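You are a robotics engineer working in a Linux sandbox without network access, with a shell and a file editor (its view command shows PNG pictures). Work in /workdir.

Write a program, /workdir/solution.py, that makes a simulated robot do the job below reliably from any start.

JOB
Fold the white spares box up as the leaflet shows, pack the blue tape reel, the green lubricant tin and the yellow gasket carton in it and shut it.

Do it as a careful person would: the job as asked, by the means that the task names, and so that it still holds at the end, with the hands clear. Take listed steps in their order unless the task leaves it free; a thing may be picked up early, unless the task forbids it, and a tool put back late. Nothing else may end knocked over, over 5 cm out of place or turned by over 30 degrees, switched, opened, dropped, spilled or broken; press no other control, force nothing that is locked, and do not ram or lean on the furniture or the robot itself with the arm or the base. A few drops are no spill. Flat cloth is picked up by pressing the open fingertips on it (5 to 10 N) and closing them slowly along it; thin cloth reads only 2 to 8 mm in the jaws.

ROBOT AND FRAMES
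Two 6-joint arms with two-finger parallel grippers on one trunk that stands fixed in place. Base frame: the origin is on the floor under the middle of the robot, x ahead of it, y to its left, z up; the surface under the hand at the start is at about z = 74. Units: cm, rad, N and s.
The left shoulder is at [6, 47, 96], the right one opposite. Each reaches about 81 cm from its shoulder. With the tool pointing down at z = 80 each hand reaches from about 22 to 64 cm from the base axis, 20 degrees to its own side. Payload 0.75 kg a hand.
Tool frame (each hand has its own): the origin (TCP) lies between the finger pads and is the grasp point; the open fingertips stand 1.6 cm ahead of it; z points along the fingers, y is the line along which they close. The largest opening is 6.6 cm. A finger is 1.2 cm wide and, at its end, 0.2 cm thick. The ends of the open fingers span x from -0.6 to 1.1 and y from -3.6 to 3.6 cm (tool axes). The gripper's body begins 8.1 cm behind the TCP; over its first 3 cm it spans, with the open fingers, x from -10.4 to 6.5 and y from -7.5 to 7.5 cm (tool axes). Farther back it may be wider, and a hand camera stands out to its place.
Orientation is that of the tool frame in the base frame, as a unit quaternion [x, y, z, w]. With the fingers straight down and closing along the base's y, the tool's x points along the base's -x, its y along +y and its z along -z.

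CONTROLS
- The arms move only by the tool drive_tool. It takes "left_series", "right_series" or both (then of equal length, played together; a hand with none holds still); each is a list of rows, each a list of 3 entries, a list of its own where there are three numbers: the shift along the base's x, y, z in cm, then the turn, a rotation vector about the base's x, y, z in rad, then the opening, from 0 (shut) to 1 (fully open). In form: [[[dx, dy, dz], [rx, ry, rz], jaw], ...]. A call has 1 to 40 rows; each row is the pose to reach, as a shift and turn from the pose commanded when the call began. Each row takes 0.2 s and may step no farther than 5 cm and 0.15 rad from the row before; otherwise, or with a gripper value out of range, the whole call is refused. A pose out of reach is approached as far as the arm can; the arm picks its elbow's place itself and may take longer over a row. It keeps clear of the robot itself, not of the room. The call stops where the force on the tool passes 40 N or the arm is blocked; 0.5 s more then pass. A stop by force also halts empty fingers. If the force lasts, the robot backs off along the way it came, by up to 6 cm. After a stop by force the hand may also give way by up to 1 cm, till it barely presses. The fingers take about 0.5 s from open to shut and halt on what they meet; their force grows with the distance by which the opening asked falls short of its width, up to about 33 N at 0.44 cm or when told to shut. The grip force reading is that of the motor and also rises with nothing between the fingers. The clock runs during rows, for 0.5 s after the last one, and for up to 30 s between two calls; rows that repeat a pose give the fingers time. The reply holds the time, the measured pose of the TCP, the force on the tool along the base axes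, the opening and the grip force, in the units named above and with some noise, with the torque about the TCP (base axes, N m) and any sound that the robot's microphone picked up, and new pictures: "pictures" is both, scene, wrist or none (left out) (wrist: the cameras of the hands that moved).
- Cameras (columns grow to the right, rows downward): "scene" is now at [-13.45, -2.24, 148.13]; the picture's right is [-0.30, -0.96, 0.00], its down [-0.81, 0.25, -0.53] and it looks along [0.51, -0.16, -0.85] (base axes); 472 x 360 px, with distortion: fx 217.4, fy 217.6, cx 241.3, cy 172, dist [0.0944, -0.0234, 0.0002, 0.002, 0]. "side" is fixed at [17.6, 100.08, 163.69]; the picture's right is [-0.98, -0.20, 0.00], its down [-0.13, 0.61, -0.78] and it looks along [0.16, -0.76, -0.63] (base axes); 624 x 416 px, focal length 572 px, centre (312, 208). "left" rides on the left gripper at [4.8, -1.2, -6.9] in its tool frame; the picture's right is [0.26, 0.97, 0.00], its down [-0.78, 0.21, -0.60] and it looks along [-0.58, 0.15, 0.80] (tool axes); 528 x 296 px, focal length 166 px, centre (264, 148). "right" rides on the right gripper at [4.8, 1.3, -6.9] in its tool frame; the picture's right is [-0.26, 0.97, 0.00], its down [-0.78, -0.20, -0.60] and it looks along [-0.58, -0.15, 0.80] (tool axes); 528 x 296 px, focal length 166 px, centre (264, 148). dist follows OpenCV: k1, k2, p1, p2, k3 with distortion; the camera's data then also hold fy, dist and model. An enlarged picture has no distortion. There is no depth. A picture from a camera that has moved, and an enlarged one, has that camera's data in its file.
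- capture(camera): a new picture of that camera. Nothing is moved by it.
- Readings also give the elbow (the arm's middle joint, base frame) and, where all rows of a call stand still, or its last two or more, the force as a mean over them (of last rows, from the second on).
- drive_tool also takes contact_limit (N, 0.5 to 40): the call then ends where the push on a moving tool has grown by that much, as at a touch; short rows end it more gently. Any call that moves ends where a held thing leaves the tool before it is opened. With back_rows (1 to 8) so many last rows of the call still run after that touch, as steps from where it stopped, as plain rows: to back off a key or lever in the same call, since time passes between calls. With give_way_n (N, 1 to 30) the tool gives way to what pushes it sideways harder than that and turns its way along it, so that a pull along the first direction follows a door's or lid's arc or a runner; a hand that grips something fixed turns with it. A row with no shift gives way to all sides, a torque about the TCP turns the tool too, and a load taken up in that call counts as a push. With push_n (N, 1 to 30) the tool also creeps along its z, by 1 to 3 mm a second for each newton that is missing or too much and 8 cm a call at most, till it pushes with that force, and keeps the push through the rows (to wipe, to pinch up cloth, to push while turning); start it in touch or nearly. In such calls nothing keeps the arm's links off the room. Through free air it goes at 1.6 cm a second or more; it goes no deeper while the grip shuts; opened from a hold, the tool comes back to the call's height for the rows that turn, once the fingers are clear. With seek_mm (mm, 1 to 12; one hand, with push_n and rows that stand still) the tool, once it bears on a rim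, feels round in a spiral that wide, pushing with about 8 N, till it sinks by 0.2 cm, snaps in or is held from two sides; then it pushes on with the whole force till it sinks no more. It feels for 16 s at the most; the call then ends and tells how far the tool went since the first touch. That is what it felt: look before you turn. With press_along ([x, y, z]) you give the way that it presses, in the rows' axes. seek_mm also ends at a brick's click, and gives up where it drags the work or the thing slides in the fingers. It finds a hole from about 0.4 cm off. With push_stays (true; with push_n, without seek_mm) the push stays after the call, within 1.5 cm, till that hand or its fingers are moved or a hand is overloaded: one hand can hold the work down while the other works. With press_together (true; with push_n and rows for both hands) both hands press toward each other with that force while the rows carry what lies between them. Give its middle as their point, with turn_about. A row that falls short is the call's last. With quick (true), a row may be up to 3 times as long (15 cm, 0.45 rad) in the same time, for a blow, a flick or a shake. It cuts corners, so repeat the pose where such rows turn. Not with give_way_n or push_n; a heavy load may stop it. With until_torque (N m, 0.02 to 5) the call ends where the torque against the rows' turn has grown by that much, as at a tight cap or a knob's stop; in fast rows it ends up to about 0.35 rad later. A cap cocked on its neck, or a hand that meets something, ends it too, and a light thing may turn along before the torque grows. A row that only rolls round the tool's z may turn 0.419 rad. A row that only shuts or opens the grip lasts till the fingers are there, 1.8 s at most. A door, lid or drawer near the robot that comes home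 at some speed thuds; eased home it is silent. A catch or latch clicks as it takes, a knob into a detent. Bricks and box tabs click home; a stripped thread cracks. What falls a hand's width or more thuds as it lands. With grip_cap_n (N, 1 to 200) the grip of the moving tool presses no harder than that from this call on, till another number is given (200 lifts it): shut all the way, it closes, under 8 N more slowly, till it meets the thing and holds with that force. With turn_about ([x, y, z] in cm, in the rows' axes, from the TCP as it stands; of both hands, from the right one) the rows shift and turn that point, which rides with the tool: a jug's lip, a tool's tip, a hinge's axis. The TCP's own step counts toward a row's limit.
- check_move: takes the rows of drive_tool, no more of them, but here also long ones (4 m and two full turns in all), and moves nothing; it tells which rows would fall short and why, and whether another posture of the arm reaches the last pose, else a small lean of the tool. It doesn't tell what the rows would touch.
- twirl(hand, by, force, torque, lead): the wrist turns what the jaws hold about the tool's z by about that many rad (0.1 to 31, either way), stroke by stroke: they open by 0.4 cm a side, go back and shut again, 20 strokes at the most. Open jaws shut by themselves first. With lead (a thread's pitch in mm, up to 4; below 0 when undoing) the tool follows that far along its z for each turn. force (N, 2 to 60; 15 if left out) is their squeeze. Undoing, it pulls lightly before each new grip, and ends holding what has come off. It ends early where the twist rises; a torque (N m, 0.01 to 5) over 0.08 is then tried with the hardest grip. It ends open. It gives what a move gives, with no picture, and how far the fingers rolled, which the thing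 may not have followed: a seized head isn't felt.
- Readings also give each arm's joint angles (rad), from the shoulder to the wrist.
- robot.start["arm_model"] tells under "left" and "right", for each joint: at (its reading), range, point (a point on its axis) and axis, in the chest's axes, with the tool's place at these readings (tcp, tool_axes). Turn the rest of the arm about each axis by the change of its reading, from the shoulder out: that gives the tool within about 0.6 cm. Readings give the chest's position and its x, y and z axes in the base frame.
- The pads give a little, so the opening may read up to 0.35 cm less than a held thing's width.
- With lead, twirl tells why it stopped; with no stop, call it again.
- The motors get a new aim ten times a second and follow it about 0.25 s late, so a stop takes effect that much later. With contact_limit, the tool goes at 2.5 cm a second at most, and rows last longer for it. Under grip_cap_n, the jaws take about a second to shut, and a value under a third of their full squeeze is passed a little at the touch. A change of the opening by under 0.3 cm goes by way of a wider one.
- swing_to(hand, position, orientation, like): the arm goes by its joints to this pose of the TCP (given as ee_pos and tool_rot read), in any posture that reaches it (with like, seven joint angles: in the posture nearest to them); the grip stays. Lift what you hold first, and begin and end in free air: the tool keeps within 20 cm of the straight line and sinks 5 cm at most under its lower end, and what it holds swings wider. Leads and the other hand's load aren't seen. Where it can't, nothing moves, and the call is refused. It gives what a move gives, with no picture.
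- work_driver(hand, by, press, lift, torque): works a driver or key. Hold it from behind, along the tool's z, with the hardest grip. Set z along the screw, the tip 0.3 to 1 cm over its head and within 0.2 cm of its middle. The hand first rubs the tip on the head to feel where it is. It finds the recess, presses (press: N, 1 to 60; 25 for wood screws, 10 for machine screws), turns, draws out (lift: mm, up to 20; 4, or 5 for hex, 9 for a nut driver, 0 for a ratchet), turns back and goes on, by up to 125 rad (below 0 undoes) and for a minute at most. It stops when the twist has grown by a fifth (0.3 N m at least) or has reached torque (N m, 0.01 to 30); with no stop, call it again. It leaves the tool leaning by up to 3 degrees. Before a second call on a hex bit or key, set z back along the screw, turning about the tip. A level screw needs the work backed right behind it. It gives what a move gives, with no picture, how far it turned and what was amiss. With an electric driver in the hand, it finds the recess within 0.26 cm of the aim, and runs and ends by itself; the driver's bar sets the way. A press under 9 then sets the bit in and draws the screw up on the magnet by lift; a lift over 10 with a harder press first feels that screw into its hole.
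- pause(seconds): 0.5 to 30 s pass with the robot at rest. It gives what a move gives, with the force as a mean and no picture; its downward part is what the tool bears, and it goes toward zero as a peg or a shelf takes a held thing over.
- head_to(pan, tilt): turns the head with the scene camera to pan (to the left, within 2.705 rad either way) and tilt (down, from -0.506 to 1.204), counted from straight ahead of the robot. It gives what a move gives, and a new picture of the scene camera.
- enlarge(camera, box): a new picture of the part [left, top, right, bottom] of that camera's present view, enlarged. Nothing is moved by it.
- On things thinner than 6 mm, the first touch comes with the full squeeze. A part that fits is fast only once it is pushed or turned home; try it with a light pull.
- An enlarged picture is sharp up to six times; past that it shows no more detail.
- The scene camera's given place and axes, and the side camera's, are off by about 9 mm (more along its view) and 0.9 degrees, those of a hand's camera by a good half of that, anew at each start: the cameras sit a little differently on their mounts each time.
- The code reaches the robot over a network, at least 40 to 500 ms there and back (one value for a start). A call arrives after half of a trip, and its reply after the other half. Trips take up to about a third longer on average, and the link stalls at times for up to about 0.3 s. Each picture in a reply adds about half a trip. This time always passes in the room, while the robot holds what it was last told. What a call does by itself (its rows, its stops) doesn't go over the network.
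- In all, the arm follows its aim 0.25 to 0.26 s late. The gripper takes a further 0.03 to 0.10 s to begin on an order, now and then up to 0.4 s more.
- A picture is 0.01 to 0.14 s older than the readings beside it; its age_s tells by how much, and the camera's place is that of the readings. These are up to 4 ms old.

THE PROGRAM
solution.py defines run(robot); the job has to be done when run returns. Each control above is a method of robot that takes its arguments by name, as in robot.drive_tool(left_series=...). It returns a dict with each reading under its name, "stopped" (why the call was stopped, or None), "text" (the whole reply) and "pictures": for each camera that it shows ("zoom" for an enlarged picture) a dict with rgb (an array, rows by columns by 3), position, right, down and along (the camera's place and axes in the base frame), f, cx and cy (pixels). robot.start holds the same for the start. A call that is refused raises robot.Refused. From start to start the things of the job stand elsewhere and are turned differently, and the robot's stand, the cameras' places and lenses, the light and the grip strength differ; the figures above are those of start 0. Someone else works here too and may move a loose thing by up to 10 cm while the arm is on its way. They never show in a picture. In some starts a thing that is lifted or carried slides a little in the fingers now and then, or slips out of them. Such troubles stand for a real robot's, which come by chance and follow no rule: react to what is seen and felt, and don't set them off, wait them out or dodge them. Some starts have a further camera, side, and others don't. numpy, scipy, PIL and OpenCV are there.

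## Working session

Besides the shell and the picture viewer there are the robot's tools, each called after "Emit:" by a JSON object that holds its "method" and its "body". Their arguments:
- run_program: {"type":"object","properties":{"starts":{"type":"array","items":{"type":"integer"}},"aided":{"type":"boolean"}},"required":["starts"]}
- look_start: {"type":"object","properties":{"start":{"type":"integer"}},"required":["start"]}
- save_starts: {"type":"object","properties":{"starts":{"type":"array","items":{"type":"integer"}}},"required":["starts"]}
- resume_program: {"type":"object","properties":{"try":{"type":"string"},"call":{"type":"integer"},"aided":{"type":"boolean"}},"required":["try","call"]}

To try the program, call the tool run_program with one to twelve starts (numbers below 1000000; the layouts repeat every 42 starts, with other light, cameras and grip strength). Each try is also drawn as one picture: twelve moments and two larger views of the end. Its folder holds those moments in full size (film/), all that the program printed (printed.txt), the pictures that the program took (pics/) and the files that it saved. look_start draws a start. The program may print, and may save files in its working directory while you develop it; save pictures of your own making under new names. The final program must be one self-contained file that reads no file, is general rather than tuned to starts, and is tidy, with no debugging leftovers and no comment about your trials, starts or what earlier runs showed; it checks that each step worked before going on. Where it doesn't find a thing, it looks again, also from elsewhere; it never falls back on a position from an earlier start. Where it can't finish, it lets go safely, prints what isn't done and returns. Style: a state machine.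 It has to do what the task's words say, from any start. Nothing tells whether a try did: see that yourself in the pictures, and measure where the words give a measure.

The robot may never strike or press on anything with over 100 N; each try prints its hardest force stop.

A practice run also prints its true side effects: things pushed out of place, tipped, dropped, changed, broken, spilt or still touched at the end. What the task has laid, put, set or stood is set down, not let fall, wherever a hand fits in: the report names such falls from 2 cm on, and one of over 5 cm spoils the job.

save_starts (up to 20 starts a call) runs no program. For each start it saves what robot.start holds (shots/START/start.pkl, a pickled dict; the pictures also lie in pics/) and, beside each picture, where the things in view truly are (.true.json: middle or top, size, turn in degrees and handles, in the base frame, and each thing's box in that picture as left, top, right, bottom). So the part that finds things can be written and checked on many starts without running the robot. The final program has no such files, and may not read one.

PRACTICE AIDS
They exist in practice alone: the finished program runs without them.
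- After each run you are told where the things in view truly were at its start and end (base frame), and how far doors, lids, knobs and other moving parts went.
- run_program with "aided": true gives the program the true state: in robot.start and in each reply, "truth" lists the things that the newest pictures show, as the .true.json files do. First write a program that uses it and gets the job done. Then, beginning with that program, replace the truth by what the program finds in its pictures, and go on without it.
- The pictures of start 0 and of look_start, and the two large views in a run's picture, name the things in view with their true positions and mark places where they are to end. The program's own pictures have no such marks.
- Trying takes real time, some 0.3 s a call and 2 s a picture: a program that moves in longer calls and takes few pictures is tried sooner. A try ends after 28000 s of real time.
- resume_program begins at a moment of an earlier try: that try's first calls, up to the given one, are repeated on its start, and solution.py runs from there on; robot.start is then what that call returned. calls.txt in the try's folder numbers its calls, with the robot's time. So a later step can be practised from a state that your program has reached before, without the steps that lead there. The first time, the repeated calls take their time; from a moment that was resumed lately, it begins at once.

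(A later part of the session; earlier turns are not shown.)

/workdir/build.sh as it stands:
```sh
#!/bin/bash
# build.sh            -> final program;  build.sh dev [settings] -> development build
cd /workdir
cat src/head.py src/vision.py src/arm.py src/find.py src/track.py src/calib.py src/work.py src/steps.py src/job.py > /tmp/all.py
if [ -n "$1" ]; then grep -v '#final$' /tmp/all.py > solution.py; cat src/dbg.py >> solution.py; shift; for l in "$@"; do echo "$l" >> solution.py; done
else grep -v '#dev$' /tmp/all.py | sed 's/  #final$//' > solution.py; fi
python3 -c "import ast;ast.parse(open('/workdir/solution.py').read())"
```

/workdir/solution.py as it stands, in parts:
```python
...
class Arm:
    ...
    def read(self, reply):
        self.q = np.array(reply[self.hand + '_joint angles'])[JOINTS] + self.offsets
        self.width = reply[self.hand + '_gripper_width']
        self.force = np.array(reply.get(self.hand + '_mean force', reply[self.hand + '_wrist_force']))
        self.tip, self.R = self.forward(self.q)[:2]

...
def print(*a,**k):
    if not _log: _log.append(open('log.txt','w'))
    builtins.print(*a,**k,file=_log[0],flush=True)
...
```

```bash
cd /workdir; cat src/vision.py src/track.py
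```

```text
# ---------------------------------------------------------------- the card model
# Box frame: origin on the table under the middle of the base, u to the right, v toward the lid, w up.
CARD = 0.28


def mirror(points):
    return [(-u, v) for u, v in points][::-1]


def both(points):
    return points + mirror(points)


_SIDE = [(9.15, -5.57), (13.52, -5.57), (13.52, 5.57), (9.15, 5.57)]
_EAR_B = [(9.42, 5.57), (13.37, 5.57), (13.37, 8.55), (12.32, 10.56), (9.42, 10.56)]
_EAR_F = [(9.42, -5.57), (9.42, -11.09), (12.32, -11.09), (13.37, -9.1), (13.37, -5.57)]
_WING = [(8.7, 10.8), (9.3, 10.9), (10.0, 11.3), (11.0, 12.45), (12.25, 14.6), (12.25, 18.92), (8.7, 20.27)]
# name: (parent, a point of the crease, its axis, outline)
PANELS = {
    'base': (None, (0, 0), (1, 0), both([(9.15, -5.91), (9.15, 5.91)])),
    'sideR': ('base', (9.15, 0), (0, -1), _SIDE),
    'sideL': ('base', (-9.15, 0), (0, 1), mirror(_SIDE)),
    'earBR': ('sideR', (11, 5.57), (1, 0), _EAR_B),
    'earBL': ('sideL', (-11, 5.57), (1, 0), mirror(_EAR_B)),
    'earFR': ('sideR', (11, -5.57), (-1, 0), _EAR_F),
    'earFL': ('sideL', (-11, -5.57), (-1, 0), mirror(_EAR_F)),
    'front': ('base', (0, -5.91), (-1, 0), both([(9.3, -10.22), (9.3, -5.91)])),
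    'top': ('front', (0, -10.22), (-1, 0), both([(8.9, -10.88), (8.9, -10.22)])),
    'inner': ('top', (0, -10.88), (-1, 0), both([(8.7, -14.92), (8.9, -10.88)])),
    'back': ('base', (0, 5.91), (1, 0), both([(9.15, 5.91), (9.15, 10.22)])),
    'lid': ('back', (0, 10.22), (1, 0), both([(8.8, 10.22), (8.8, 21.0)])),
    'wingR': ('lid', (8.7, 15), (0, -1), _WING),
    'wingL': ('lid', (-8.7, 15), (0, 1), mirror(_WING)),
    'flap': ('lid', (0, 21.0), (1, 0), both([(8.2, 21.0), (7.1, 24.45)])),
}
NAMES = list(PANELS)
HINGES = NAMES[1:]


def lineage(name):
    return [] if name == 'base' else lineage(PANELS[name][0]) + [name]


def panel_frames(angles):
    """For each panel the turn and shift that carry its flat points to the folded box; 'tilt' tips it over its back crease."""
    R, pivot = turn([-np.radians(angles.get('tilt', 0.0)), 0, 0]), np.array([*PANELS['back'][1], CARD / 2])
    frames = {'base': (R, pivot - R @ pivot)}
    for name in HINGES:
        parent, point, axis, _ = PANELS[name]
        R0, t0 = frames[parent]
        pivot = np.array([*point, CARD / 2])
        R = turn(np.array([*axis, 0.0]) * np.radians(angles.get(name, 0.0)))
        frames[name] = (R0 @ R, t0 + R0 @ (pivot - R @ pivot))
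    return frames


def folded(angles, name, u, v, w=CARD / 2):
    R, t = panel_frames(angles)[name]
    return R @ np.array([u, v, w]) + t


def _half_planes(name):
    poly = cv2.convexHull(np.array(PANELS[name][3], np.float32))[:, 0].astype(float)
    d = np.roll(poly, -1, 0) - poly
    normal = np.c_[d[:, 1], -d[:, 0]] / np.linalg.norm(d, axis=1)[:, None]
    return np.resize(np.c_[normal, -np.sum(normal * poly, 1)], (7, 3)).T


HALF_PLANES = np.array([_half_planes(name) for name in NAMES])
MOVED_BY = np.array([[h in lineage(name) for h in HINGES] for name in NAMES])


def _outline_samples(spacing=0.5):
    """Points round each panel: (panel, u, v, direction along the edge, whether it is a cut edge and no crease)."""
    rows = []
    for k, name in enumerate(NAMES):
        poly = np.array(PANELS[name][3], float)
        for a, b in zip(poly, np.roll(poly, -1, 0)):
            length = np.linalg.norm(b - a)
            n = int(length / spacing)
            for s in (np.arange(n) + 0.5) / max(n, 1):
                p, d = a + s * (b - a), (b - a) / length
                if name == 'inner' and p[1] < -14.9 and 3.1 < abs(p[0]) < 6.9:
                    if not 3.7 < abs(p[0]) < 6.3:
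                        continue
                    p = p - [0, 0.33]
                beyond = np.r_[p + 0.06 * np.array([d[1], -d[0]]), 1]
                rows.append([k, *p, *d, not np.all(beyond @ HALF_PLANES < 0, 1).any()])
    return np.array(rows)


SAMPLES = _outline_samples()


def ray_hits(turns, shifts, eye, points):
    """Per point and panel, where the ray from the eye meets it (1 is at the point); inf where it misses."""
    e, d = (eye - shifts)[:, None] @ turns, (points - eye) @ turns
    s = (CARD / 2 - e[..., 2]) / np.where(np.abs(d[..., 2]) < 1e-9, 1e-9, d[..., 2])
    hit = e + s[..., None] * d
    hit[..., 2] = 1
    return np.where(np.all(hit @ HALF_PLANES < 0.05, 2) & (s > 0), s, np.inf).T


# ---------------------------------------------------------------- cameras
class View:
    """A picture with its camera. A fit may move the camera about `pivot`, as far as `slack` (cm, rad) allows."""

    def __init__(self, pic, slack=(1e-3, 1e-5), pivot=None):
        self.rgb = np.asarray(pic['rgb'])
        self.R = Rot.from_matrix(np.c_[pic['right'], pic['down'], pic['along']]).as_matrix()
        self.eye = np.array(pic['position'], float)
        self.f = np.array([pic['f'], pic.get('fy', pic['f'])])
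        self.c = np.array([pic['cx'], pic['cy']]) - 0.5
        self.dist = pic.get('dist')
        self.slack, self.wood_edge = slack, -np.inf
        self.pivot = self.eye.copy() if pivot is None else np.array(pivot, float)
        self.twist = np.zeros(6)
        log = np.log(self.rgb.astype(np.float32) + 6)
        self.light = cv2.GaussianBlur((log[..., 1] + log[..., 2]) / 2, (0, 0), 0.7)
        self.brown = cv2.GaussianBlur(log[..., 0] - log[..., 2], (0, 0), 1.0)
        self.white = np.percentile(self.light[::2, ::2], 97)
        self.tint = np.median(self.brown[self.light > self.white - 0.35])
        robot = (self.light < self.white - np.where(self.brown < self.tint + 0.2, 1.0, 1.9)).astype(np.uint8)
        robot = cv2.morphologyEx(robot, cv2.MORPH_OPEN, np.ones((7, 7), np.uint8))
        self.hidden = cv2.dilate(robot, np.ones((5, 5), np.uint8)).astype(np.float32)

    def hues(self):
        """How much redder than green and greener than blue each pixel is, beyond the picture's own cast."""
        log = cv2.GaussianBlur(np.log(self.rgb.astype(np.float32) + 6), (0, 0), 0.6)
        red, yellow = log[..., 0] - log[..., 1], log[..., 1] - log[..., 2]
        pale = (np.abs(red - 0.02) < 0.12) & (np.abs(yellow - 0.07) < 0.15) & (self.rgb.min(2) > 90) & (self.rgb.max(2) < 250)
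        return (red - np.median(red[pale]), yellow - np.median(yellow[pale])) if pale.sum() > 300 else (red - 0.02, yellow - 0.07)

    def pose(self):
        R = turn(self.twist[3:])
        return R @ self.R, self.pivot + self.twist[:3] + R @ (self.eye - self.pivot)

    def project(self, points):
        R, eye = self.pose()
        d = (np.asarray(points, float) - eye) @ R
        z = np.maximum(d[..., 2], 1e-3)
        x, y = d[..., 0] / z, d[..., 1] / z
        if self.dist is not None:
            k1, k2, p1, p2, k3 = self.dist
            r = np.minimum(x * x + y * y, 3.0)
            g = 1 + r * (k1 + r * (k2 + r * k3))
            x, y = x * g + 2 * p1 * x * y + p2 * (r + 2 * x * x), y * g + p1 * (r + 2 * y * y) + 2 * p2 * x * y
        return np.stack([x, y], -1) * self.f + self.c

    def on_table(self, points):
        """Where the table is behind these points."""
        eye = self.pose()[1]
        return eye + (points - eye) * ((TABLE - eye[2]) / (points[..., 2:] - eye[2]))

    def over_wood(self, points):
        return self.on_table(points)[..., 1] > self.wood_edge

    def sample(self, image, px):
        if px.size == 0:
            return np.zeros(px.shape[:-1])
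        px = px.astype(np.float32)
        return cv2.remap(image, px[..., 0], px[..., 1], cv2.INTER_LINEAR, borderMode=cv2.BORDER_REPLICATE)

    def inside(self, px, margin=2):
        h, w = self.rgb.shape[:2]
        return (px[..., 0] > margin) & (px[..., 0] < w - 1 - margin) & (px[..., 1] > margin) & (px[..., 1] < h - 1 - margin)


class Box:
    """Where the box is (R, origin) and how far each crease is folded (degrees)."""

    def __init__(self, origin, yaw, angles=None):
        self.origin = np.array(origin, float)
        self.R = turn([0, 0, yaw])
        self.angles = dict.fromkeys(HINGES + ['tilt'], 0.0)
        self.angles.update(angles or {})

    def copy(self):
        other = Box(self.origin, 0, self.angles)
        other.R = self.R.copy()
        return other

    def at(self, x, y, yaw, tilt=0.0):
        """The same box somewhere else (turn and tilt in degrees)."""
        return Box([x, y, self.origin[2]], np.radians(yaw), {**self.angles, 'tilt': tilt})

    @property
    def spot(self):
        return np.r_[self.origin[:2], np.degrees(self.yaw), self.angles['tilt']]

    @property
    def yaw(self):
        return np.arctan2(self.R[1, 0], self.R[0, 0])

    def world(self, p):
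        return np.asarray(p, float) @ self.R.T + self.origin

    def local(self, p):
        return (np.asarray(p, float) - self.origin) @ self.R

    def bend(self, angles):
        """Sets creases; a box that is tipped onto its lid stays on it."""
        self.angles.update(angles)
        if self.angles['tilt']:
            self.angles['tilt'] = self.angles['back'] or 0.1
        return self

    def moved_by(self, hinge):
        """For each panel, how it turns with this crease (1, 0 or -1)."""
        return MOVED_BY[:, HINGES.index(hinge)] - 1.0 * (hinge == 'back' and self.angles['tilt'] != 0)

    def holds(self, place):
        """Whether this place lies over the base."""
        return bool(np.all(np.abs(self.local(place)[:2]) < [9.0, 5.8]))

    def outline(self, **angles):
        """Points along all edges and creases, in the base frame."""
        frames = panel_frames({**self.angles, **angles})
        points = SAMPLES[::2]
        R, t = (np.array([frames[n][i] for n in NAMES])[points[:, 0].astype(int)] for i in (0, 1))
        return self.world(np.einsum('nij,nj->ni', R, np.c_[points[:, 1:3], np.full(len(points), CARD / 2)]) + t)


ON_WOOD, TO_DARK, ON_CARD = range(3)       # what lies beyond an edge
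ALL_PANELS = np.ones(len(NAMES), bool)


def visible_edges(box, view, panels=ALL_PANELS):
    """The outline points of these panels that the view shows: panel, place, pixel, pixel normal and kind of edge."""
    frames = panel_frames(box.angles)
    turns, shifts = (np.array([frames[name][i] for name in NAMES]) for i in (0, 1))
    camera, eye = view.pose()
    eye = box.local(eye)
    samples = SAMPLES[panels[SAMPLES[:, 0].astype(int)]]
    k = samples[:, 0].astype(int)
    face = turns[k, :, 2]
    mid = np.einsum('nij,nj->ni', turns[k, :, :2], samples[:, 1:3]) + CARD / 2 * face + shifts[k]
    along = np.einsum('nij,nj->ni', turns[k, :, :2], samples[:, 3:5])
    span = np.linalg.norm(eye - mid, axis=1)
    ray = (eye - mid) / span[:, None]
    facing = np.sum(face * ray, 1)
    cut = (samples[:, 5] > 0) & (np.sum(np.cross(along, face) * ray, 1) > 0.35)
    face = face * np.sign(facing)[:, None]
    out = np.cross(along, ray) * np.sign(facing)[:, None]
    out /= np.linalg.norm(out, axis=1)[:, None] + 1e-9
    hits = ray_hits(turns, shifts, eye, np.vstack([mid + by * out for by in (-0.1, 0.15, 0.45)])).reshape(3, len(k), -1)
    hits[0, np.arange(len(k)), k] = np.inf
    before, beyond = (hits[0].min(1) - 1) * span, (hits[1:].min((0, 2)) - 1) * span
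    seen = (before > -0.12) & (beyond > 1.2) & ((np.abs(facing) > 0.15) | cut)
    table = np.isinf(beyond)
    wood = table & view.over_wood(box.world(mid))
    kind = np.where(wood, ON_WOOD, np.where(table | cut, TO_DARK, ON_CARD))
    own_side = seen & ((np.abs(facing) > 0.15) | np.isfinite(before))
    far_side = seen & cut & ~table      # a cut edge is a dark strip, so it has a second border against card
    rows = np.r_[np.flatnonzero(own_side), np.flatnonzero(far_side)]
    sides = np.repeat([1, -1], [own_side.sum(), far_side.sum()])[:, None]
    point = mid[rows] + sides * face[rows] * CARD / 2
    world = box.world(point)
    px = view.project(world)
    normal, tangent = (view.project(box.world(point + 0.05 * way[rows])) - px for way in (out, along))
    tangent /= np.linalg.norm(tangent, axis=1)[:, None] + 1e-9
    normal -= tangent * np.sum(normal * tangent, 1)[:, None]
    normal *= sides / (np.linalg.norm(normal, axis=1)[:, None] + 1e-9)
    clear = view.inside(px) & ((world - view.pose()[1]) @ camera[:, 2] > 2) & (view.sample(view.hidden, px[None])[0] < 0.5)
    return k[rows][clear], world[clear], px[clear], normal[clear], kind[rows][clear]


def edge_scores(view, px, normal, kind, far):
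    """How much each of the steps, so far either way along the normal, looks like the card's edge (0 to 1), and where it is."""
    steps = np.arange(-far, far + 1)
    line = px[:, None] + np.arange(-far - 4, far + 5)[None, :, None] * normal[:, None]
    light, brown = view.sample(view.light, line), view.sample(view.brown, line)

    def at(a, d):
        return a[:, 4 + d:4 + d + len(steps)]

    def ramp(a, low, high):
        return np.clip((a - low) / (high - low), 0, 1)

    drop = at(light, -1) - at(light, 1)
    browner = np.maximum(at(brown, 3), at(brown, 4)) - at(brown, -3)
    kind = kind[:, None]
    strength = np.choose(kind, [np.maximum(drop, at(brown, 1) - at(brown, -1)), drop, np.abs(drop)])
    pale = at(brown, -3) < view.tint + 0.25
    score = np.choose(kind, [ramp(browner, 0.08, 0.23) * ramp(strength, 0, 0.25), 0.8 * ramp(strength, 0.04, 0.25) * pale,
                             0.5 * ramp(strength, 0.02, 0.12) * pale * (np.abs(browner) < 0.25)])
    left, right = np.roll(strength, 1, 1), np.roll(strength, -1, 1)
    peak = (strength >= left) & (strength > right)
    peak[:, [0, -1]] = False
    shift = np.clip(0.5 * (left - right) / np.minimum(left + right - 2 * strength, -1e-6), -0.5, 0.5)
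    return score * peak * view.inside(line[:, 4:-4]), steps + shift


def fit(box, views, pose_slack=(1e-3, 1e-3, 1e-3, 1e-5, 1e-5, 1e-5), angle_slack=None, reach=1.5, rounds=14, panels=ALL_PANELS):
    """Moves the box, its creases and the cameras till the model's edges lie on those in the pictures.

    Returns the share of the edge points that found an edge, their number, and the covariance of the unknowns."""
    free = list(angle_slack or {})
    nb = 6 + len(free)
    sigma = np.concatenate([pose_slack, np.radians([angle_slack[h] for h in free])]
                           + [np.repeat(v.slack, 3) if len(v.slack) == 2 else v.slack for v in views])
    x = np.concatenate([np.zeros(nb)] + [v.twist for v in views])
    for step in range(rounds):
        width = max(reach * 0.68 ** step, 0.03)
        H, g = np.diag(1 / sigma ** 2), -x / sigma ** 2
        frames = panel_frames(box.angles)
        found = total = 0
        for i, view in enumerate(views):
            k, world, px, normal, kind = visible_edges(box, view, panels)
            if len(k) == 0:
                continue
            grad = np.stack([np.sum((view.project(world + 0.01 * e) - px) * normal, 1) for e in np.eye(3)], 1) / 0.01
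            spread = np.maximum(width * np.linalg.norm(grad, axis=1), 0.7)
            far = int(min(3 * spread.max(), 70)) + 2
            score, offset = edge_scores(view, px, normal, kind, far)
            like = score * np.exp(-0.5 * (offset / spread[:, None]) ** 2)
            mass = like.sum(1)
            residual = (like * offset).sum(1) / (mass + 1e-9)
            weight = mass / (mass + 0.15) / (spread ** 2 + 0.5) * 0.4
            J = np.zeros((len(k), len(x)))
            J[:, :3], J[:, 3:6] = grad, np.cross(world - box.origin, grad)
            for j, h in enumerate(free):
                R, t = frames[h]
                pivot, axis = box.world(R @ [*PANELS[h][1], CARD / 2] + t), box.R @ R @ [*PANELS[h][2], 0]
                J[:, 6 + j] = np.cross(world - pivot, grad) @ axis * box.moved_by(h)[k]
            c = nb + 6 * i
            J[:, c:c + 3], J[:, c + 3:c + 6] = -grad, -np.cross(world - view.pivot - view.twist[:3], grad)
            H += J.T @ (J * weight[:, None])
            g += J.T @ (weight * residual)
            found += np.sum(mass > 0.2)
            total += len(k)
        d = np.linalg.solve(H, g)
        x += d
        box.origin = box.origin + d[:3]
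        box.R = turn(d[3:6]) @ box.R
        for j, h in enumerate(free):
            box.bend({h: box.angles[h] + np.degrees(d[6 + j])})
        for i, view in enumerate(views):
            view.twist = x[nb + 6 * i:nb + 6 * i + 6].copy()
    return found / max(total, 1), found, np.linalg.inv(H)


# ---------------------------------------------------------------- following the box
RANGES = {'side': (-2, 106), 'earB': (-56, 118), 'earF': (-56, 118), 'fron': (-2, 94), 'top': (-2, 102), 'inne': (-2, 108),
          'back': (-2, 94), 'lid': (-10, 100), 'wing': (-2, 116), 'flap': (-2, 98)}
EDGE_ODDS = np.array([[0.3, 4.0], [0.45, 3.0], [0.75, 1.6]])      # by kind of edge: if none is seen, and more for a clear one
SLIDING = (3, 3, 1e-3, 1e-5, 1e-5, 0.1)
PUSHED = 11      # how far the box may have been moved between two looks


class Sight:
    """What one picture says about the box: its edges, and a map of the table that tells card (+) from wood (-)."""

    def __init__(self, view, clutter):
        self.view, view.wood_edge = view, clutter.wood_edge
        self.near_clutter = clutter.low < 0.5
        self.chart()

    def chart(self):
        view, points = self.view, map_points(TABLE)
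        px = view.project(points)
        light, brown, hidden = (view.sample(image, px) for image in (view.light - view.white, view.brown - view.tint, view.hidden))
        grey = np.clip((0.3 - brown) / 0.1, -1, 1)
        card = np.where(points[..., 1] > view.wood_edge + 1, grey, np.minimum(grey, np.clip((light + 0.3) / 0.1, -0.1, 1)))
        ahead = (points - view.eye) @ view.R[:, 2] > 2
        self.card = (card * (view.inside(px) & ahead & (hidden < 0.5) & ~self.near_clutter)).astype(np.float32)

    def shape(self, box):
        """The cells of the map that the box hides."""
        mask = np.zeros(self.card.shape, np.uint8)
        for name, (R, t) in panel_frames(box.angles).items():
            corners = np.c_[PANELS[name][3], np.full(len(PANELS[name][3]), CARD / 2)] @ R.T + t
            cells = map_cells(self.view.on_table(box.world(corners)))[:, ::-1]
            cv2.fillPoly(mask, [np.round(16 * cells).astype(np.int32)], 1, shift=4)
        return mask

    def place(self, box, turns, within):
        """The box slid by up to so many cm and turned by one of the turns so that it covers most card, and that area."""
        best, far = (-np.inf, None), int(within / MAP_STEP)
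        card = np.pad(self.card, far)
        for by in turns:
            there = box.at(*box.spot + [0, 0, by, 0])
            mask = self.shape(there)
            j, i, width, height = cv2.boundingRect(mask)
            area = cv2.matchTemplate(card[i:i + height + 2 * far, j:j + width + 2 * far], mask[i:i + height, j:j + width].astype(np.float32), cv2.TM_CCORR)
            cell = np.unravel_index(np.argmax(area), area.shape)
            there.origin[:2] += (np.array(cell) - far) * MAP_STEP
            best = max(best, (area[cell] * MAP_STEP ** 2 - 0.05 * abs(by), there), key=lambda b: b[0])
        return best

    def support(self, box, panels=ALL_PANELS, spread=1.0):
        """The log of the odds that the picture shows the box like this."""
        _, _, px, normal, kind = visible_edges(box, self.view, panels)
        score, offset = edge_scores(self.view, px, normal, kind, int(2 * spread) + 2)
        clear = (score * np.exp(-0.5 * (offset / spread) ** 2)).max(1)
        return np.log(EDGE_ODDS[kind, 0] + EDGE_ODDS[kind, 1] * clear).sum() + 1.5 * MAP_STEP ** 2 * self.card[self.shape(box) > 0].sum()


def track(box, sights, outcomes, loose, within):
    """The box as the sights show it, the head's first, and the share of its edges found.

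    The outcomes are the sets of angles that are expected; the loose creases may have given a little; the box may have slid so far."""
    scene, unsure = sights[0], [h for h in HINGES if any(h in outcome for outcome in outcomes)]
    guesses = [box.copy().bend(outcome) for outcome in outcomes] + [box]
    if box.angles['back'] > 20:
        guesses.append(box.at(*box.spot[:3], 0 if box.angles['tilt'] else box.angles['back']))
    turns = np.arange(-180, 180, 5) if within > PUSHED else np.arange(-16, 17, 4)
    _, found = max((scene.place(guess, turns, within) for guess in guesses), key=lambda b: b[0])
    steady = np.all([found.moved_by(h) == 0 for h in unsure] + [ALL_PANELS], 0)
    giving = {h: 3.0 for h in loose if h not in unsure}
    fit(found, [scene.view], SLIDING, giving, reach=1.2, rounds=9, panels=steady)
    used = [scene]
    for sight in sights[1:]:
        share, count, _ = fit(found.copy(), [sight.view], reach=2.0, rounds=11, panels=steady)
        if share > 0.5 and count > 30:
            sight.chart()
            used.append(sight)

    def odds(trial, panels=ALL_PANELS, spread=1.0):
        surprise = sum(min(3.0, *(((trial.angles[h] - guess.angles[h]) / 8) ** 2 / 2 for guess in guesses)) for h in unsure)
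        return sum(sight.support(trial, panels, spread) for sight in used) - surprise

    def scanned(trial):
        for hinge in unsure * min(2, len(unsure)):
            trials = [trial] + [trial.copy().bend({hinge: a}) for a in np.arange(*RANGES[hinge[:4]], 4.0)]
            trial = max(trials, key=lambda t: odds(t, trial.moved_by(hinge) != 0, 1.4))
        return trial

    starts = sorted((found.copy().bend({h: guess.angles[h] for h in unsure}) for guess in guesses), key=lambda t: -odds(t, spread=2.5))
    trials = [scanned(start) for start in starts[:1 + (len(unsure) > 1)]]
    shares = [fit(trial, [sight.view for sight in used], SLIDING, {**giving, **dict.fromkeys(unsure, 5.0)}, 0.5, 9)[0] for trial in trials]
    return max(zip(trials, shares), key=lambda pair: odds(pair[0]))
```

```bash
cd /workdir; cat src/calib.py; ./build.sh; python3 -m pyflakes solution.py 2>&1 | head; cat > /tmp/unused.py <<'E'
import ast,collections
src=open('/workdir/solution.py').read(); T=ast.parse(src)
loads=collections.Counter(); 
for n in ast.walk(T):
    if isinstance(n,ast.Name) and isinstance(n.ctx,ast.Load): loads[n.id]+=1
    if isinstance(n,ast.Attribute) and isinstance(n.ctx,ast.Load): loads['.'+n.attr]+=1
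for n in T.body:
    if isinstance(n,(ast.FunctionDef,ast.ClassDef)) and not loads[n.name]: print('unused top',n.name)
    if isinstance(n,ast.Assign):
        for t in ast.walk(n):
            if isinstance(t,ast.Name) and isinstance(t.ctx,ast.Store) and not loads[t.id]: print('unused const',t.id)
    if isinstance(n,(ast.Import,ast.ImportFrom)):
        for a in n.names:
            if not loads[a.asname or a.name]: print('unused import',a.name)
    if isinstance(n,ast.ClassDef):
        for f in n.body:
            if isinstance(f,ast.FunctionDef) and not loads['.'+f.name] and not f.name.startswith('__'): print('unused method',n.name,f.name)
for n in ast.walk(T):
    if isinstance(n,ast.Attribute) and isinstance(n.ctx,ast.Store) and not loads['.'+n.attr]: print('unused attr',n.attr,n.lineno)
    if isinstance(n,ast.FunctionDef):
        L={x.id for x in ast.walk(n) if isinstance(x,ast.Name) and isinstance(x.ctx,ast.Load)}
        S={x.id for x in ast.walk(n) if isinstance(x,ast.Name) and isinstance(x.ctx,ast.Store)}|{a.arg for a in n.args.args}
        u=S-L-{'_','self'}
        if u: print('unused local',n.name,u)
print(len(src.splitlines()),'lines; longest',max(map(len,src.splitlines())))
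E
python3 /tmp/unused.py; grep -n "print\|#dev\|open(" solution.py
```

```text
# ---------------------------------------------------------------- clearance
# The hand's body as blocks (low and high corner), from the middle of the fingertips in tool axes.
BLOCKS = np.array([[[-2, -7.6, -12.5], [2, 7.6, -9.3]], [[2, -3, -16], [5, 3, -8.8]], [[5, -3, -16], [7.5, 3, -10]],
                   [[-10.4, -3, -16], [-2, 3, -11.5]], [[-12, -3, -17], [-10.4, 3, -13]], [[-3.5, -3.5, -24], [3.5, 3.5, -12.5]]])


def block_points(blocks, spacing=2.5):
    grids = [np.meshgrid(*[np.linspace(a, b, int((b - a) / spacing) + 2) for a, b in zip(*block)]) for block in blocks]
    return np.vstack([np.reshape(grid, (3, -1)).T for grid in grids])


BODY = block_points(BLOCKS)


@cache
def finger_blocks(width):
    return np.array([[[-0.5 - 0.17 * d, min(inner, outer), -d], [0.5 + 0.17 * d, max(inner, outer), 3.1 - d]]
                     for d in (3.1, 6.2, 9.3) for side in (-1, 1)
                     for inner, outer in [(side * width / 2, side * (width / 2 + 0.2 + min(0.33 * d, 2.4)))]])


def block_gap(points, pose, blocks=BLOCKS):
    """The least distance of the points from the blocks of a hand in this pose."""
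    p = (points - pose[0]) @ pose[1]
    x, y, z = (np.maximum(blocks[:, :1, i] - p[:, i], p[:, i] - blocks[:, 1:, i]) for i in range(3))
    deepest = np.maximum(np.maximum(x, y), z).min()
    return deepest if deepest < 0 else np.sqrt((np.maximum(x, 0) ** 2 + np.maximum(y, 0) ** 2 + np.maximum(z, 0) ** 2).min())


@cache
def hand_shape(width):
    return np.vstack([BODY, block_points(finger_blocks(width), 9)]), np.vstack([BLOCKS, finger_blocks(width)])


HAND = hand_shape(OPENING)[0]


def hand_gap(pose, width, other_pose, other_width):
    return min(block_gap(a[0] + hand_shape(wa)[0] @ a[1].T, b, hand_shape(wb)[1])
               for a, wa, b, wb in ((pose, width, other_pose, other_width), (other_pose, other_width, pose, width)))


def clearance(tip, R):
    """How far the hand's body stays from low things on the table and from the robot's own stand."""
    p = np.vstack([tip + BODY @ R.T, tip - R[:, 2] * np.array([[0], [4], [7]])])
    stand = np.maximum(p[:, 0] - STAND_EDGE, p[:, 2] - STAND_TOP)
    return min(p[:len(BODY), 2].min() - TABLE - 2.0, stand.min())


# ---------------------------------------------------------------- calibration
def camera_on_fingers(arm, pic):
    """How far the hand camera sits from its given place, told by the open fingertips' outline, and how well that fits."""
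    view = View(pic)
    tip, R = arm.forward(arm.q - arm.offsets)[:2]
    points, normals = [], []
    for side in (-1, 1):
        corners = np.array([(0.92, 0.9, -2), (0.5, 0.15, 0), (0.5, 0, 0), (-0.5, 0, 0), (-1.1, 0.14, -2)])
        corners = tip + ((corners + [0, OPENING / 2, 0]) * [1, side, 1]) @ R.T
        px = view.project(corners)
        for i in (0, 2, 3):
            normal = unit((px[i + 1] - px[i])[::-1] * [1, -1])
            normal *= np.sign(normal @ (px[i] - px.mean(0)))
            for s in np.linspace(0.1, 0.9, 7):
                points.append(corners[i] + s * (corners[i + 1] - corners[i]))
                normals.append(normal)
    points, normals = np.array(points), np.array(normals)
    best = np.zeros(3)
    for span, step, gap in ((2.1, 0.15, 6), (0.3, 0.05, 3), (0.08, 0.016, 1.2)):
        grid = best + np.stack(np.meshgrid(*[np.arange(-span, span + 1e-6, step)] * 3), -1).reshape(-1, 3)
        px = view.project(points - (grid @ R.T)[:, None])
        rise = view.sample(view.light, px + gap * normals) - view.sample(view.light, px - gap * normals)
        score = np.tanh(rise / 0.8).mean(1)
        best = grid[np.argmax(score)]
    return best, np.mean(rise[np.argmax(score)] > 0.2)


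class Calibration:
    """Joint offsets and camera mounts of both arms, from pictures of the blank while it lies still."""
    OFFSETS = np.array([0.03, 0.012, 0.012, 0.07, 0.02, 0.07])
    MOUNT = np.array([0.6, 0.6, 0.6, 0.005, 0.005, 0.005])
    SCENE = np.array([1.0, 1.0, 1.0, 0.016, 0.016, 0.016])
    NOISE = np.diag([0.08] * 3 + [0.003] * 3) ** 2

    def __init__(self, rig, box, scene_pic):
        self.rig, self.box = rig, box
        self.shots = [(None, scene_pic, None)]
        self.scene = np.zeros(6)
        self.fingers = {}

    def add(self, arm, pic):
        self.shots.append((arm, pic, arm.q - arm.offsets))

    def scene_view(self, pic, slack=(0.05, 0.0005)):
        view = View(pic, slack)
        view.R, view.eye = turn(self.scene[3:]) @ view.R, view.eye + self.scene[:3]
        view.pivot = view.eye.copy()
        return view

    def measure(self, shot, wide):
        """What one picture says about the unknowns: (J, information, its vector, share of edges found)."""
        arm, pic, q = shot
        J = np.zeros((6, 34))
        if arm is None:
            view = self.scene_view(pic, (2.0, 0.03) if wide else (0.5, 0.01))
            J[:, 28:] = np.eye(6)
        else:
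            view = arm.view(pic, q + arm.offsets, (2.0, 0.08) if wide else (0.5, 0.02))
            c = 4 + 12 * HANDS.index(arm.hand)
            J[:, c:c + 6] = arm.jacobian(q + arm.offsets)
            J[:, c + 6:c + 12] = np.kron(np.eye(2), arm.forward(q + arm.offsets)[1])
        J[:3, :3] = -np.eye(3)
        J[:, 3] = -np.r_[np.cross([0, 0, 1], view.pivot - self.box.origin), 0, 0, 1]
        share, count, cov = fit(self.box.copy(), [view], reach=2.5 if wide else 0.6, rounds=18 if wide else 11)
        H = np.linalg.inv(cov[6:, 6:])
        seen = H - np.diag(1 / np.repeat(view.slack, 3) ** 2)
        soften = np.linalg.inv(np.eye(6) + seen @ self.NOISE)
        return J, soften @ seen, soften @ H @ view.twist, share if count > 25 else 0

    def refine(self, wide=()):
        arms = [self.rig.arms[h] for h in HANDS]
        found = [self.measure(shot, i in wide) for i, shot in enumerate(self.shots)]
        now = np.concatenate([[0, 0, self.box.origin[2] - TABLE, 0]]
                             + [np.r_[a.offsets, a.mount] for a in arms] + [self.scene])
        sigma = np.concatenate([[10, 10, 0.2, 1]] + [np.r_[self.OFFSETS, self.MOUNT]] * 2 + [self.SCENE])
        for hand, mount in self.fingers.items():
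            c = 10 + 12 * HANDS.index(hand)
            now[c:c + 3] -= mount
            sigma[c:c + 3] = 0.05
        good = [f for f in found if f[3] > 0.6]
        trust = np.ones(len(good))
        for _ in range(6):
            H = np.diag(1 / sigma ** 2) + sum(k * J.T @ W @ J for k, (J, W, _, _) in zip(trust, good))
            d = np.linalg.solve(H, -now / sigma ** 2 + sum(k * J.T @ g for k, (J, _, g, _) in zip(trust, good)))
            misfit = [(g - W @ J @ d) @ np.linalg.pinv(W, 1e-9) @ (g - W @ J @ d) for J, W, g, _ in good]
            trust = 1 / (1 + np.array(misfit) / 25)
        self.box.origin += d[:3]
        self.box.R = turn([0, 0, d[3]]) @ self.box.R
        for i, arm in enumerate(arms):
            change = d[4 + 12 * i:10 + 12 * i]
            arm.offsets, arm.goal, arm.q = arm.offsets + change, arm.goal + change, arm.q + change
            arm.tip, arm.R = arm.forward(arm.q)[:2]
            arm.mount = arm.mount + d[10 + 12 * i:16 + 12 * i]
        self.scene = self.scene + d[28:]
        return [round(float(f[3]), 2) for f in found], np.round(misfit, 0)

    def postures(self, arm, count):
        """Postures above the blank that see much of its outline and differ well from each other."""
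        rng = np.random.default_rng(1)
        outline = self.box.world(np.c_[SAMPLES[:, 1:3], np.zeros(len(SAMPLES))])
        options = []
        for _ in range(1500):
            tip = np.r_[rng.uniform([30, -12], [50, 40]), TABLE + rng.uniform(7, 13)]
            a, b = rng.uniform(0, 2 * np.pi, 2)
            R = axes(lean(rng.uniform(0, 32), [np.cos(a), np.sin(a)]), [np.cos(b), np.sin(b), 0])
            d = (outline - tip) @ R - [4.8, 0, -8.5]
            depth = d @ [-0.6, 0, 0.8]
            share = np.mean((np.abs(d[:, 1]) < 1.3 * depth) & (np.abs(d @ [-0.8, 0, -0.6] + 0.25 * depth) < 0.5 * depth))
            if share < 0.55 or clearance(tip, R) < 5 or (tip + BODY @ R.T)[:, 0].max() > 58:
                continue
            q = arm.posture(tip, R)
            if q is not None and q[2] > 0.6 and 0.35 < q[4] < 1.8 and abs(q[3]) < 1.0 and -1.2 < q[5] < 2.4:
                J = np.c_[arm.jacobian(q), np.kron(np.eye(2), R)] * np.r_[self.OFFSETS, self.MOUNT]
                options.append((q, share * J.T @ np.linalg.inv(self.NOISE) @ J, share))
            if len(options) >= 60:
                break
        if len(options) < count:
            raise Failed(f'the {arm.hand} hand cannot look at the blank')
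        chosen = [max(options, key=lambda o: o[2])]
        while len(chosen) < count:
            H = np.eye(12) + sum(o[1] for o in chosen)
            chosen.append(max(options, key=lambda o: np.linalg.slogdet(H + o[1])[1]))
        return [o[0] for o in chosen]
python3.13: No module named pyflakes
unused method Rig shift
unused method Job survey
unused method Job clear
unused method Job sides
unused method Job ears
unused method Job front
unused method Job back
unused method Job wings
unused method Job tuck
unused method Job pack
unused method Job close
unused top run
unused local view {'offsets'}
unused local calibrate {'score', 'report'}
unused local holds {'arm'}
unused local holds {'arm'}
2415 lines; longest 158
2407:            print(f'Could not {STATES[state][0]}: {trouble}')
2415:    print('Not done: ' + '; '.join(left) if left else 'The box is folded, packed and shut.')
```

```bash
cd /workdir; grep -h "^(\[" runs/09[2456]*/log.txt | sed 's/, array.*//' | tr -d '([],' | awk '{m=1;n=0;for(i=2;i<=NF;i++){if($i<m)m=$i; if($i>0.6)n++}; print $1,m,n}' | sort -k1 -n | awk 'NR<=5'; grep -h "^(\[" runs/09[2456]*/log.txt | sed 's/, array.*//' | tr -d '([],' | awk '{m=1;n=0;for(i=2;i<=NF;i++){if($i<m)m=$i; if($i>0.6)n++}; print n}' | sort -n | uniq -c; awk 'length>140{print FILENAME":"FNR": "$0}' src/{head,vision,arm,find,track,calib,work,steps,job}.py | grep -v "#dev$"; grep -n "settle\|sweep(" solution.py | grep -v "^\S* *self.rig.settle"
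```

```text
0.95 0.93 10
0.96 0.93 10
0.97 0.85 10
0.99 0.85 10
0.99 0.89 10
     48 10
src/arm.py:47:         load = self.torques(q, self.push * pushing, [0, self.pushing * width / 2, 0]) + self.torques(q, [0, 0, WEIGHT], [0, 0, -WEIGHT_BACK])
src/find.py:159:         light, red, yellow = (image - np.where(grey_bench, *(np.median(image[near & side]) if np.any(near & side) else 0 for side in (grey_bench, wood)))
src/find.py:162:         free = np.where(grey_bench, (np.hypot(red, yellow) < 0.075) & (light < 0.35) & (rough < 0.13), wood & (rough < 0.24)) & (light > -0.8)
src/track.py:45:             area = cv2.matchTemplate(card[i:i + height + 2 * far, j:j + width + 2 * far], mask[i:i + height, j:j + width].astype(np.float32), cv2.TM_CCORR)
src/steps.py:43: CREASED, HALF_ROLLED, ROLLED = ({'front': wall, 'top': top, 'inner': inner} for wall, top, inner in ((22, 24, 13), (52, 55, 30), (89, 80, 99)))
src/steps.py:77:                 first, last = (finger_at(pin, straddle(flap.out, t, side, sway), -side, w) for t, w in ((tilt, opening), (top, opening - 1)))
src/steps.py:193:             if self.trace(arm, [finger_at(flap.face(aim, radius, offset, off(aim)), R, finger, width)], width, share * flap.push(aim, rest, radius)):
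src/steps.py:210:         self.trace(arm, [finger_at(np.r_[edge[:2], self.tip(arm, finger)[2]], R, finger)], pushes=-3 * UP - PRISE_FORCE * flap.out, step=0.5)
src/steps.py:239:         options = [(0.1 * abs(offset) + (swing / 20) ** 2, arm, [stroke(offset, side, swing)[i] for i in (0, 1, 5, 6, 7)], (offset, side, swing))
src/steps.py:279:             return [back_off(grasp(back, start, finger, sway), 5)] + [grasp(*stop, finger, sway) for stop in stops] + [grasp(back, 0.6 * angle, finger, sway)]
src/steps.py:367:         options = [(0.1 * abs(offset) + (sway / 15) ** 2, arm, [pose(stops[i], offset, side, sway) for i in (0, 1, *keys, -1)], (offset, side, sway))
src/steps.py:395:                 options.append((0.1 * abs(tilt - 36) + (sway / 15) ** 2 + self.hand_cost([pose], card), [back_off(raised(pose, 3), 4), pose], 2.8, -side))
src/steps.py:404:                   for wall, top, radius, width, force in ((5, 5, 2.7, OPENING, 1), (20, 10, 1.8, OPENING, 2), (42, 12, 1.0, 4.8, 3), (45, 30, 1.1, 4.8, 5),
src/steps.py:429:         for angles, height, on, down in (((77, 54, 36), 2.6, 0.5, 3), ((78, 72, 40), 2.4, 0, 4), ((84, 88, 42), 2.2, 0, 4), ((87, 95, 48), 1.8, 0.5, 5)):
src/steps.py:432:             stops.append((-1, place, max(10, np.degrees(np.arctan2(span[2], span[1]))), np.linalg.norm(span), np.array([0, on, -down]), 0.85))
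src/steps.py:436:         arm, pose = yield from self.stroke(-V, stops, self.holds_on(places), (-3,), 'roll the front wall', [HALF_ROLLED, ROLLED], (5, -4, -7),
src/steps.py:515:             return -1, np.array([0, 1.25 + gap, 4.45 + (4.66 - gap) * np.tan(rise) + CARD / 2 / np.cos(rise)]), 42, OPENING, -1.0 * V - 2.0 * UP
613:    def settle(self, arm, within=0.12, tries=3):
1473:    def sweep(self, arm, flap, end, R, radius, offset=0.0, finger=0, width=OPENING, stride=16):
1550:        self.sweep(arm, flap, angle, poses[0][1], radius, offset, side, width)
```

```bash
cd /workdir; cp -r src /tmp/src_105; ./build.sh dev "VISION='rescue'"; OMP_NUM_THREADS=1 timeout 500 python3 tools/mock.py 091_start7 2>&1 | tail -3; cp /tmp/mock/log.txt /tmp/mock_before.txt; wc -l /tmp/mock_before.txt; cat tools/mock.py | head -70
```

```text
done real 21 clear4 sides4 ears5 crease4 front3 back3 wings4 tuck3 pack5 close2
7 sim time 1213
185 /tmp/mock_before.txt
# offline run of the whole state machine with ideal physics
import sys,os,pickle,time
os.makedirs('/tmp/mock',exist_ok=True); os.chdir('/tmp/mock'); os.system('rm -f /tmp/mock/*.pkl')
exec(open('/workdir/solution.py').read())
def ld(f): return pickle.load(open(f,'rb'))
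class Refused(Exception): pass
class Mock:
    Refused=Refused
    def __init__(s,n): s.start=ld(f'/workdir/shots/{n}/start.pkl'); s.job=None; s.t=0; s.widths={'left':6.6,'right':6.6}; s.grab=None
    def reply(s):
        r=dict(s.start); r['time']=s.t; r['stopped']=None; r['text']=''; r['truth']=[]
        for h,a in s.job.rig.arms.items():
            q=np.zeros(7); q[JOINTS]=a.goal-a.offsets; r[h+'_joint angles']=q; r[h+'_gripper_width']=max(a.jaw*6.6,s.grab or 0)
        r['pictures']={**s.start['pictures'],'zoom':s.start['pictures']['scene']}
        return r
    def drive_tool(s,**k):
        for h in HANDS:
            rows=k.get(h+'_series')
            if rows:
                assert 1<=len(rows)<=40
                p,R=np.zeros(3),np.eye(3)
                for d,r,j in rows:
                    if np.linalg.norm(np.array(d)-p)>5 or np.linalg.norm(rotvec(turn(r)@R.T))>0.15: builtins.print('REFUSED',np.linalg.norm(np.array(d)-p),np.linalg.norm(rotvec(turn(r)@R.T)))
                    p,R=np.array(d),turn(r)
        s.t+=0.2*len(rows or k['left_series'])+0.9
        return s.reply()
    def pause(s,seconds): s.t+=seconds; return s.reply()
    def __getattr__(s,k): return lambda **a:{'pictures':s.reply()['pictures']} if k in('capture','enlarge') else s.reply()
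def ideal(name,effect):
    f=getattr(Job,name)
    def g(s,*a,**k):
        if name=='move': s.robot.r.grab=None
        it=f(s,*a,**k); yield next(it)
        if name=='move': s.robot.r.grab=a[0].size[1]-0.1
        elif name in('lift',): s.robot.r.grab=a[0].length
        elif name in('raise_back',): s.robot.r.grab=1.2
        try:
            for _ in it: pass
        finally: s.robot.r.grab=None
        s.box.angles.update(effect(s,*a))
    setattr(Dev,name,g)
ideal('fold_inner',lambda s:{'inner':20}); ideal('lift',lambda s,f,*a:{f.name:12}); ideal('fold_side',lambda s,f:{f.name:91}); ideal('fold_ear',lambda s,n:{n:95})
ideal('crease_front',lambda s:dict(front=24,top=35,inner=12)); ideal('roll',lambda s:dict(front=90,top=90,inner=90))
ideal('raise_back',lambda s:dict(back=43,tilt=43)); ideal('fold_wing',lambda s,f:{f.name:94}); ideal('fold_tuck',lambda s:dict(flap=55)); ideal('seat',lambda s:setattr(s.rig,'clicks',2) or {})
ideal('shut',lambda s:dict(back=88,lid=92,flap=86)); ideal('move',lambda s,*a:{})
realfind=Thing.find
def find(t,view,box,near,within):
    t.misfits=[]
    if t.place is None: t.place=t.last.copy()
    t.inside=box.holds(t.place); t.last=t.place; return True
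def look(s): s.park(); s.outcomes=[]; s.stale=False
Dev.look=look; Dev.check=lambda s,t:None
def play(n,base=None):
    robot=Mock(n)
    def begin_(r):
        register(); j=Dev(Tap(robot)); robot.job=j; j.shown={}; j.now={}
        if base is None:
            sc,z,T,*_=ld(f'/workdir/runs/078_start{n}/survey.pkl'); v=View(z); j.box,_=find_blank(v); fit(j.box,[v],(2,2,1e-3,1e-5,1e-5,0.1))
            for t in j.things: realfind(t,v,j.box,np.array([42,0.]),45)
            j.clutter=Clutter(v,j.box,j.things); j.views={'scene':v}
        else:
            b,_=ld(sorted(glob.glob(base+'/ck*.pkl'))[1]); j.clutter,_,sc=ld(base+'/base.pkl'); j.views={'scene':sc}; j.box=b.box
            big=j.clutter.tall<=0; j.clutter.tall=distances(big)-np.minimum(distances(~big),6)
            for t,o in zip(j.things,b.things): t.place,t.yaw=o.place,o.yaw
        for t in j.things: t.last=t.place
        j.zone=j.route(); j.cal=Calibration(j.rig,j.box,None); j.park(); Thing.find=find
        return j,'clear'
    globals()['begin']=begin_
    run(robot); builtins.print(n,'sim time',round(robot.t))
import glob
```

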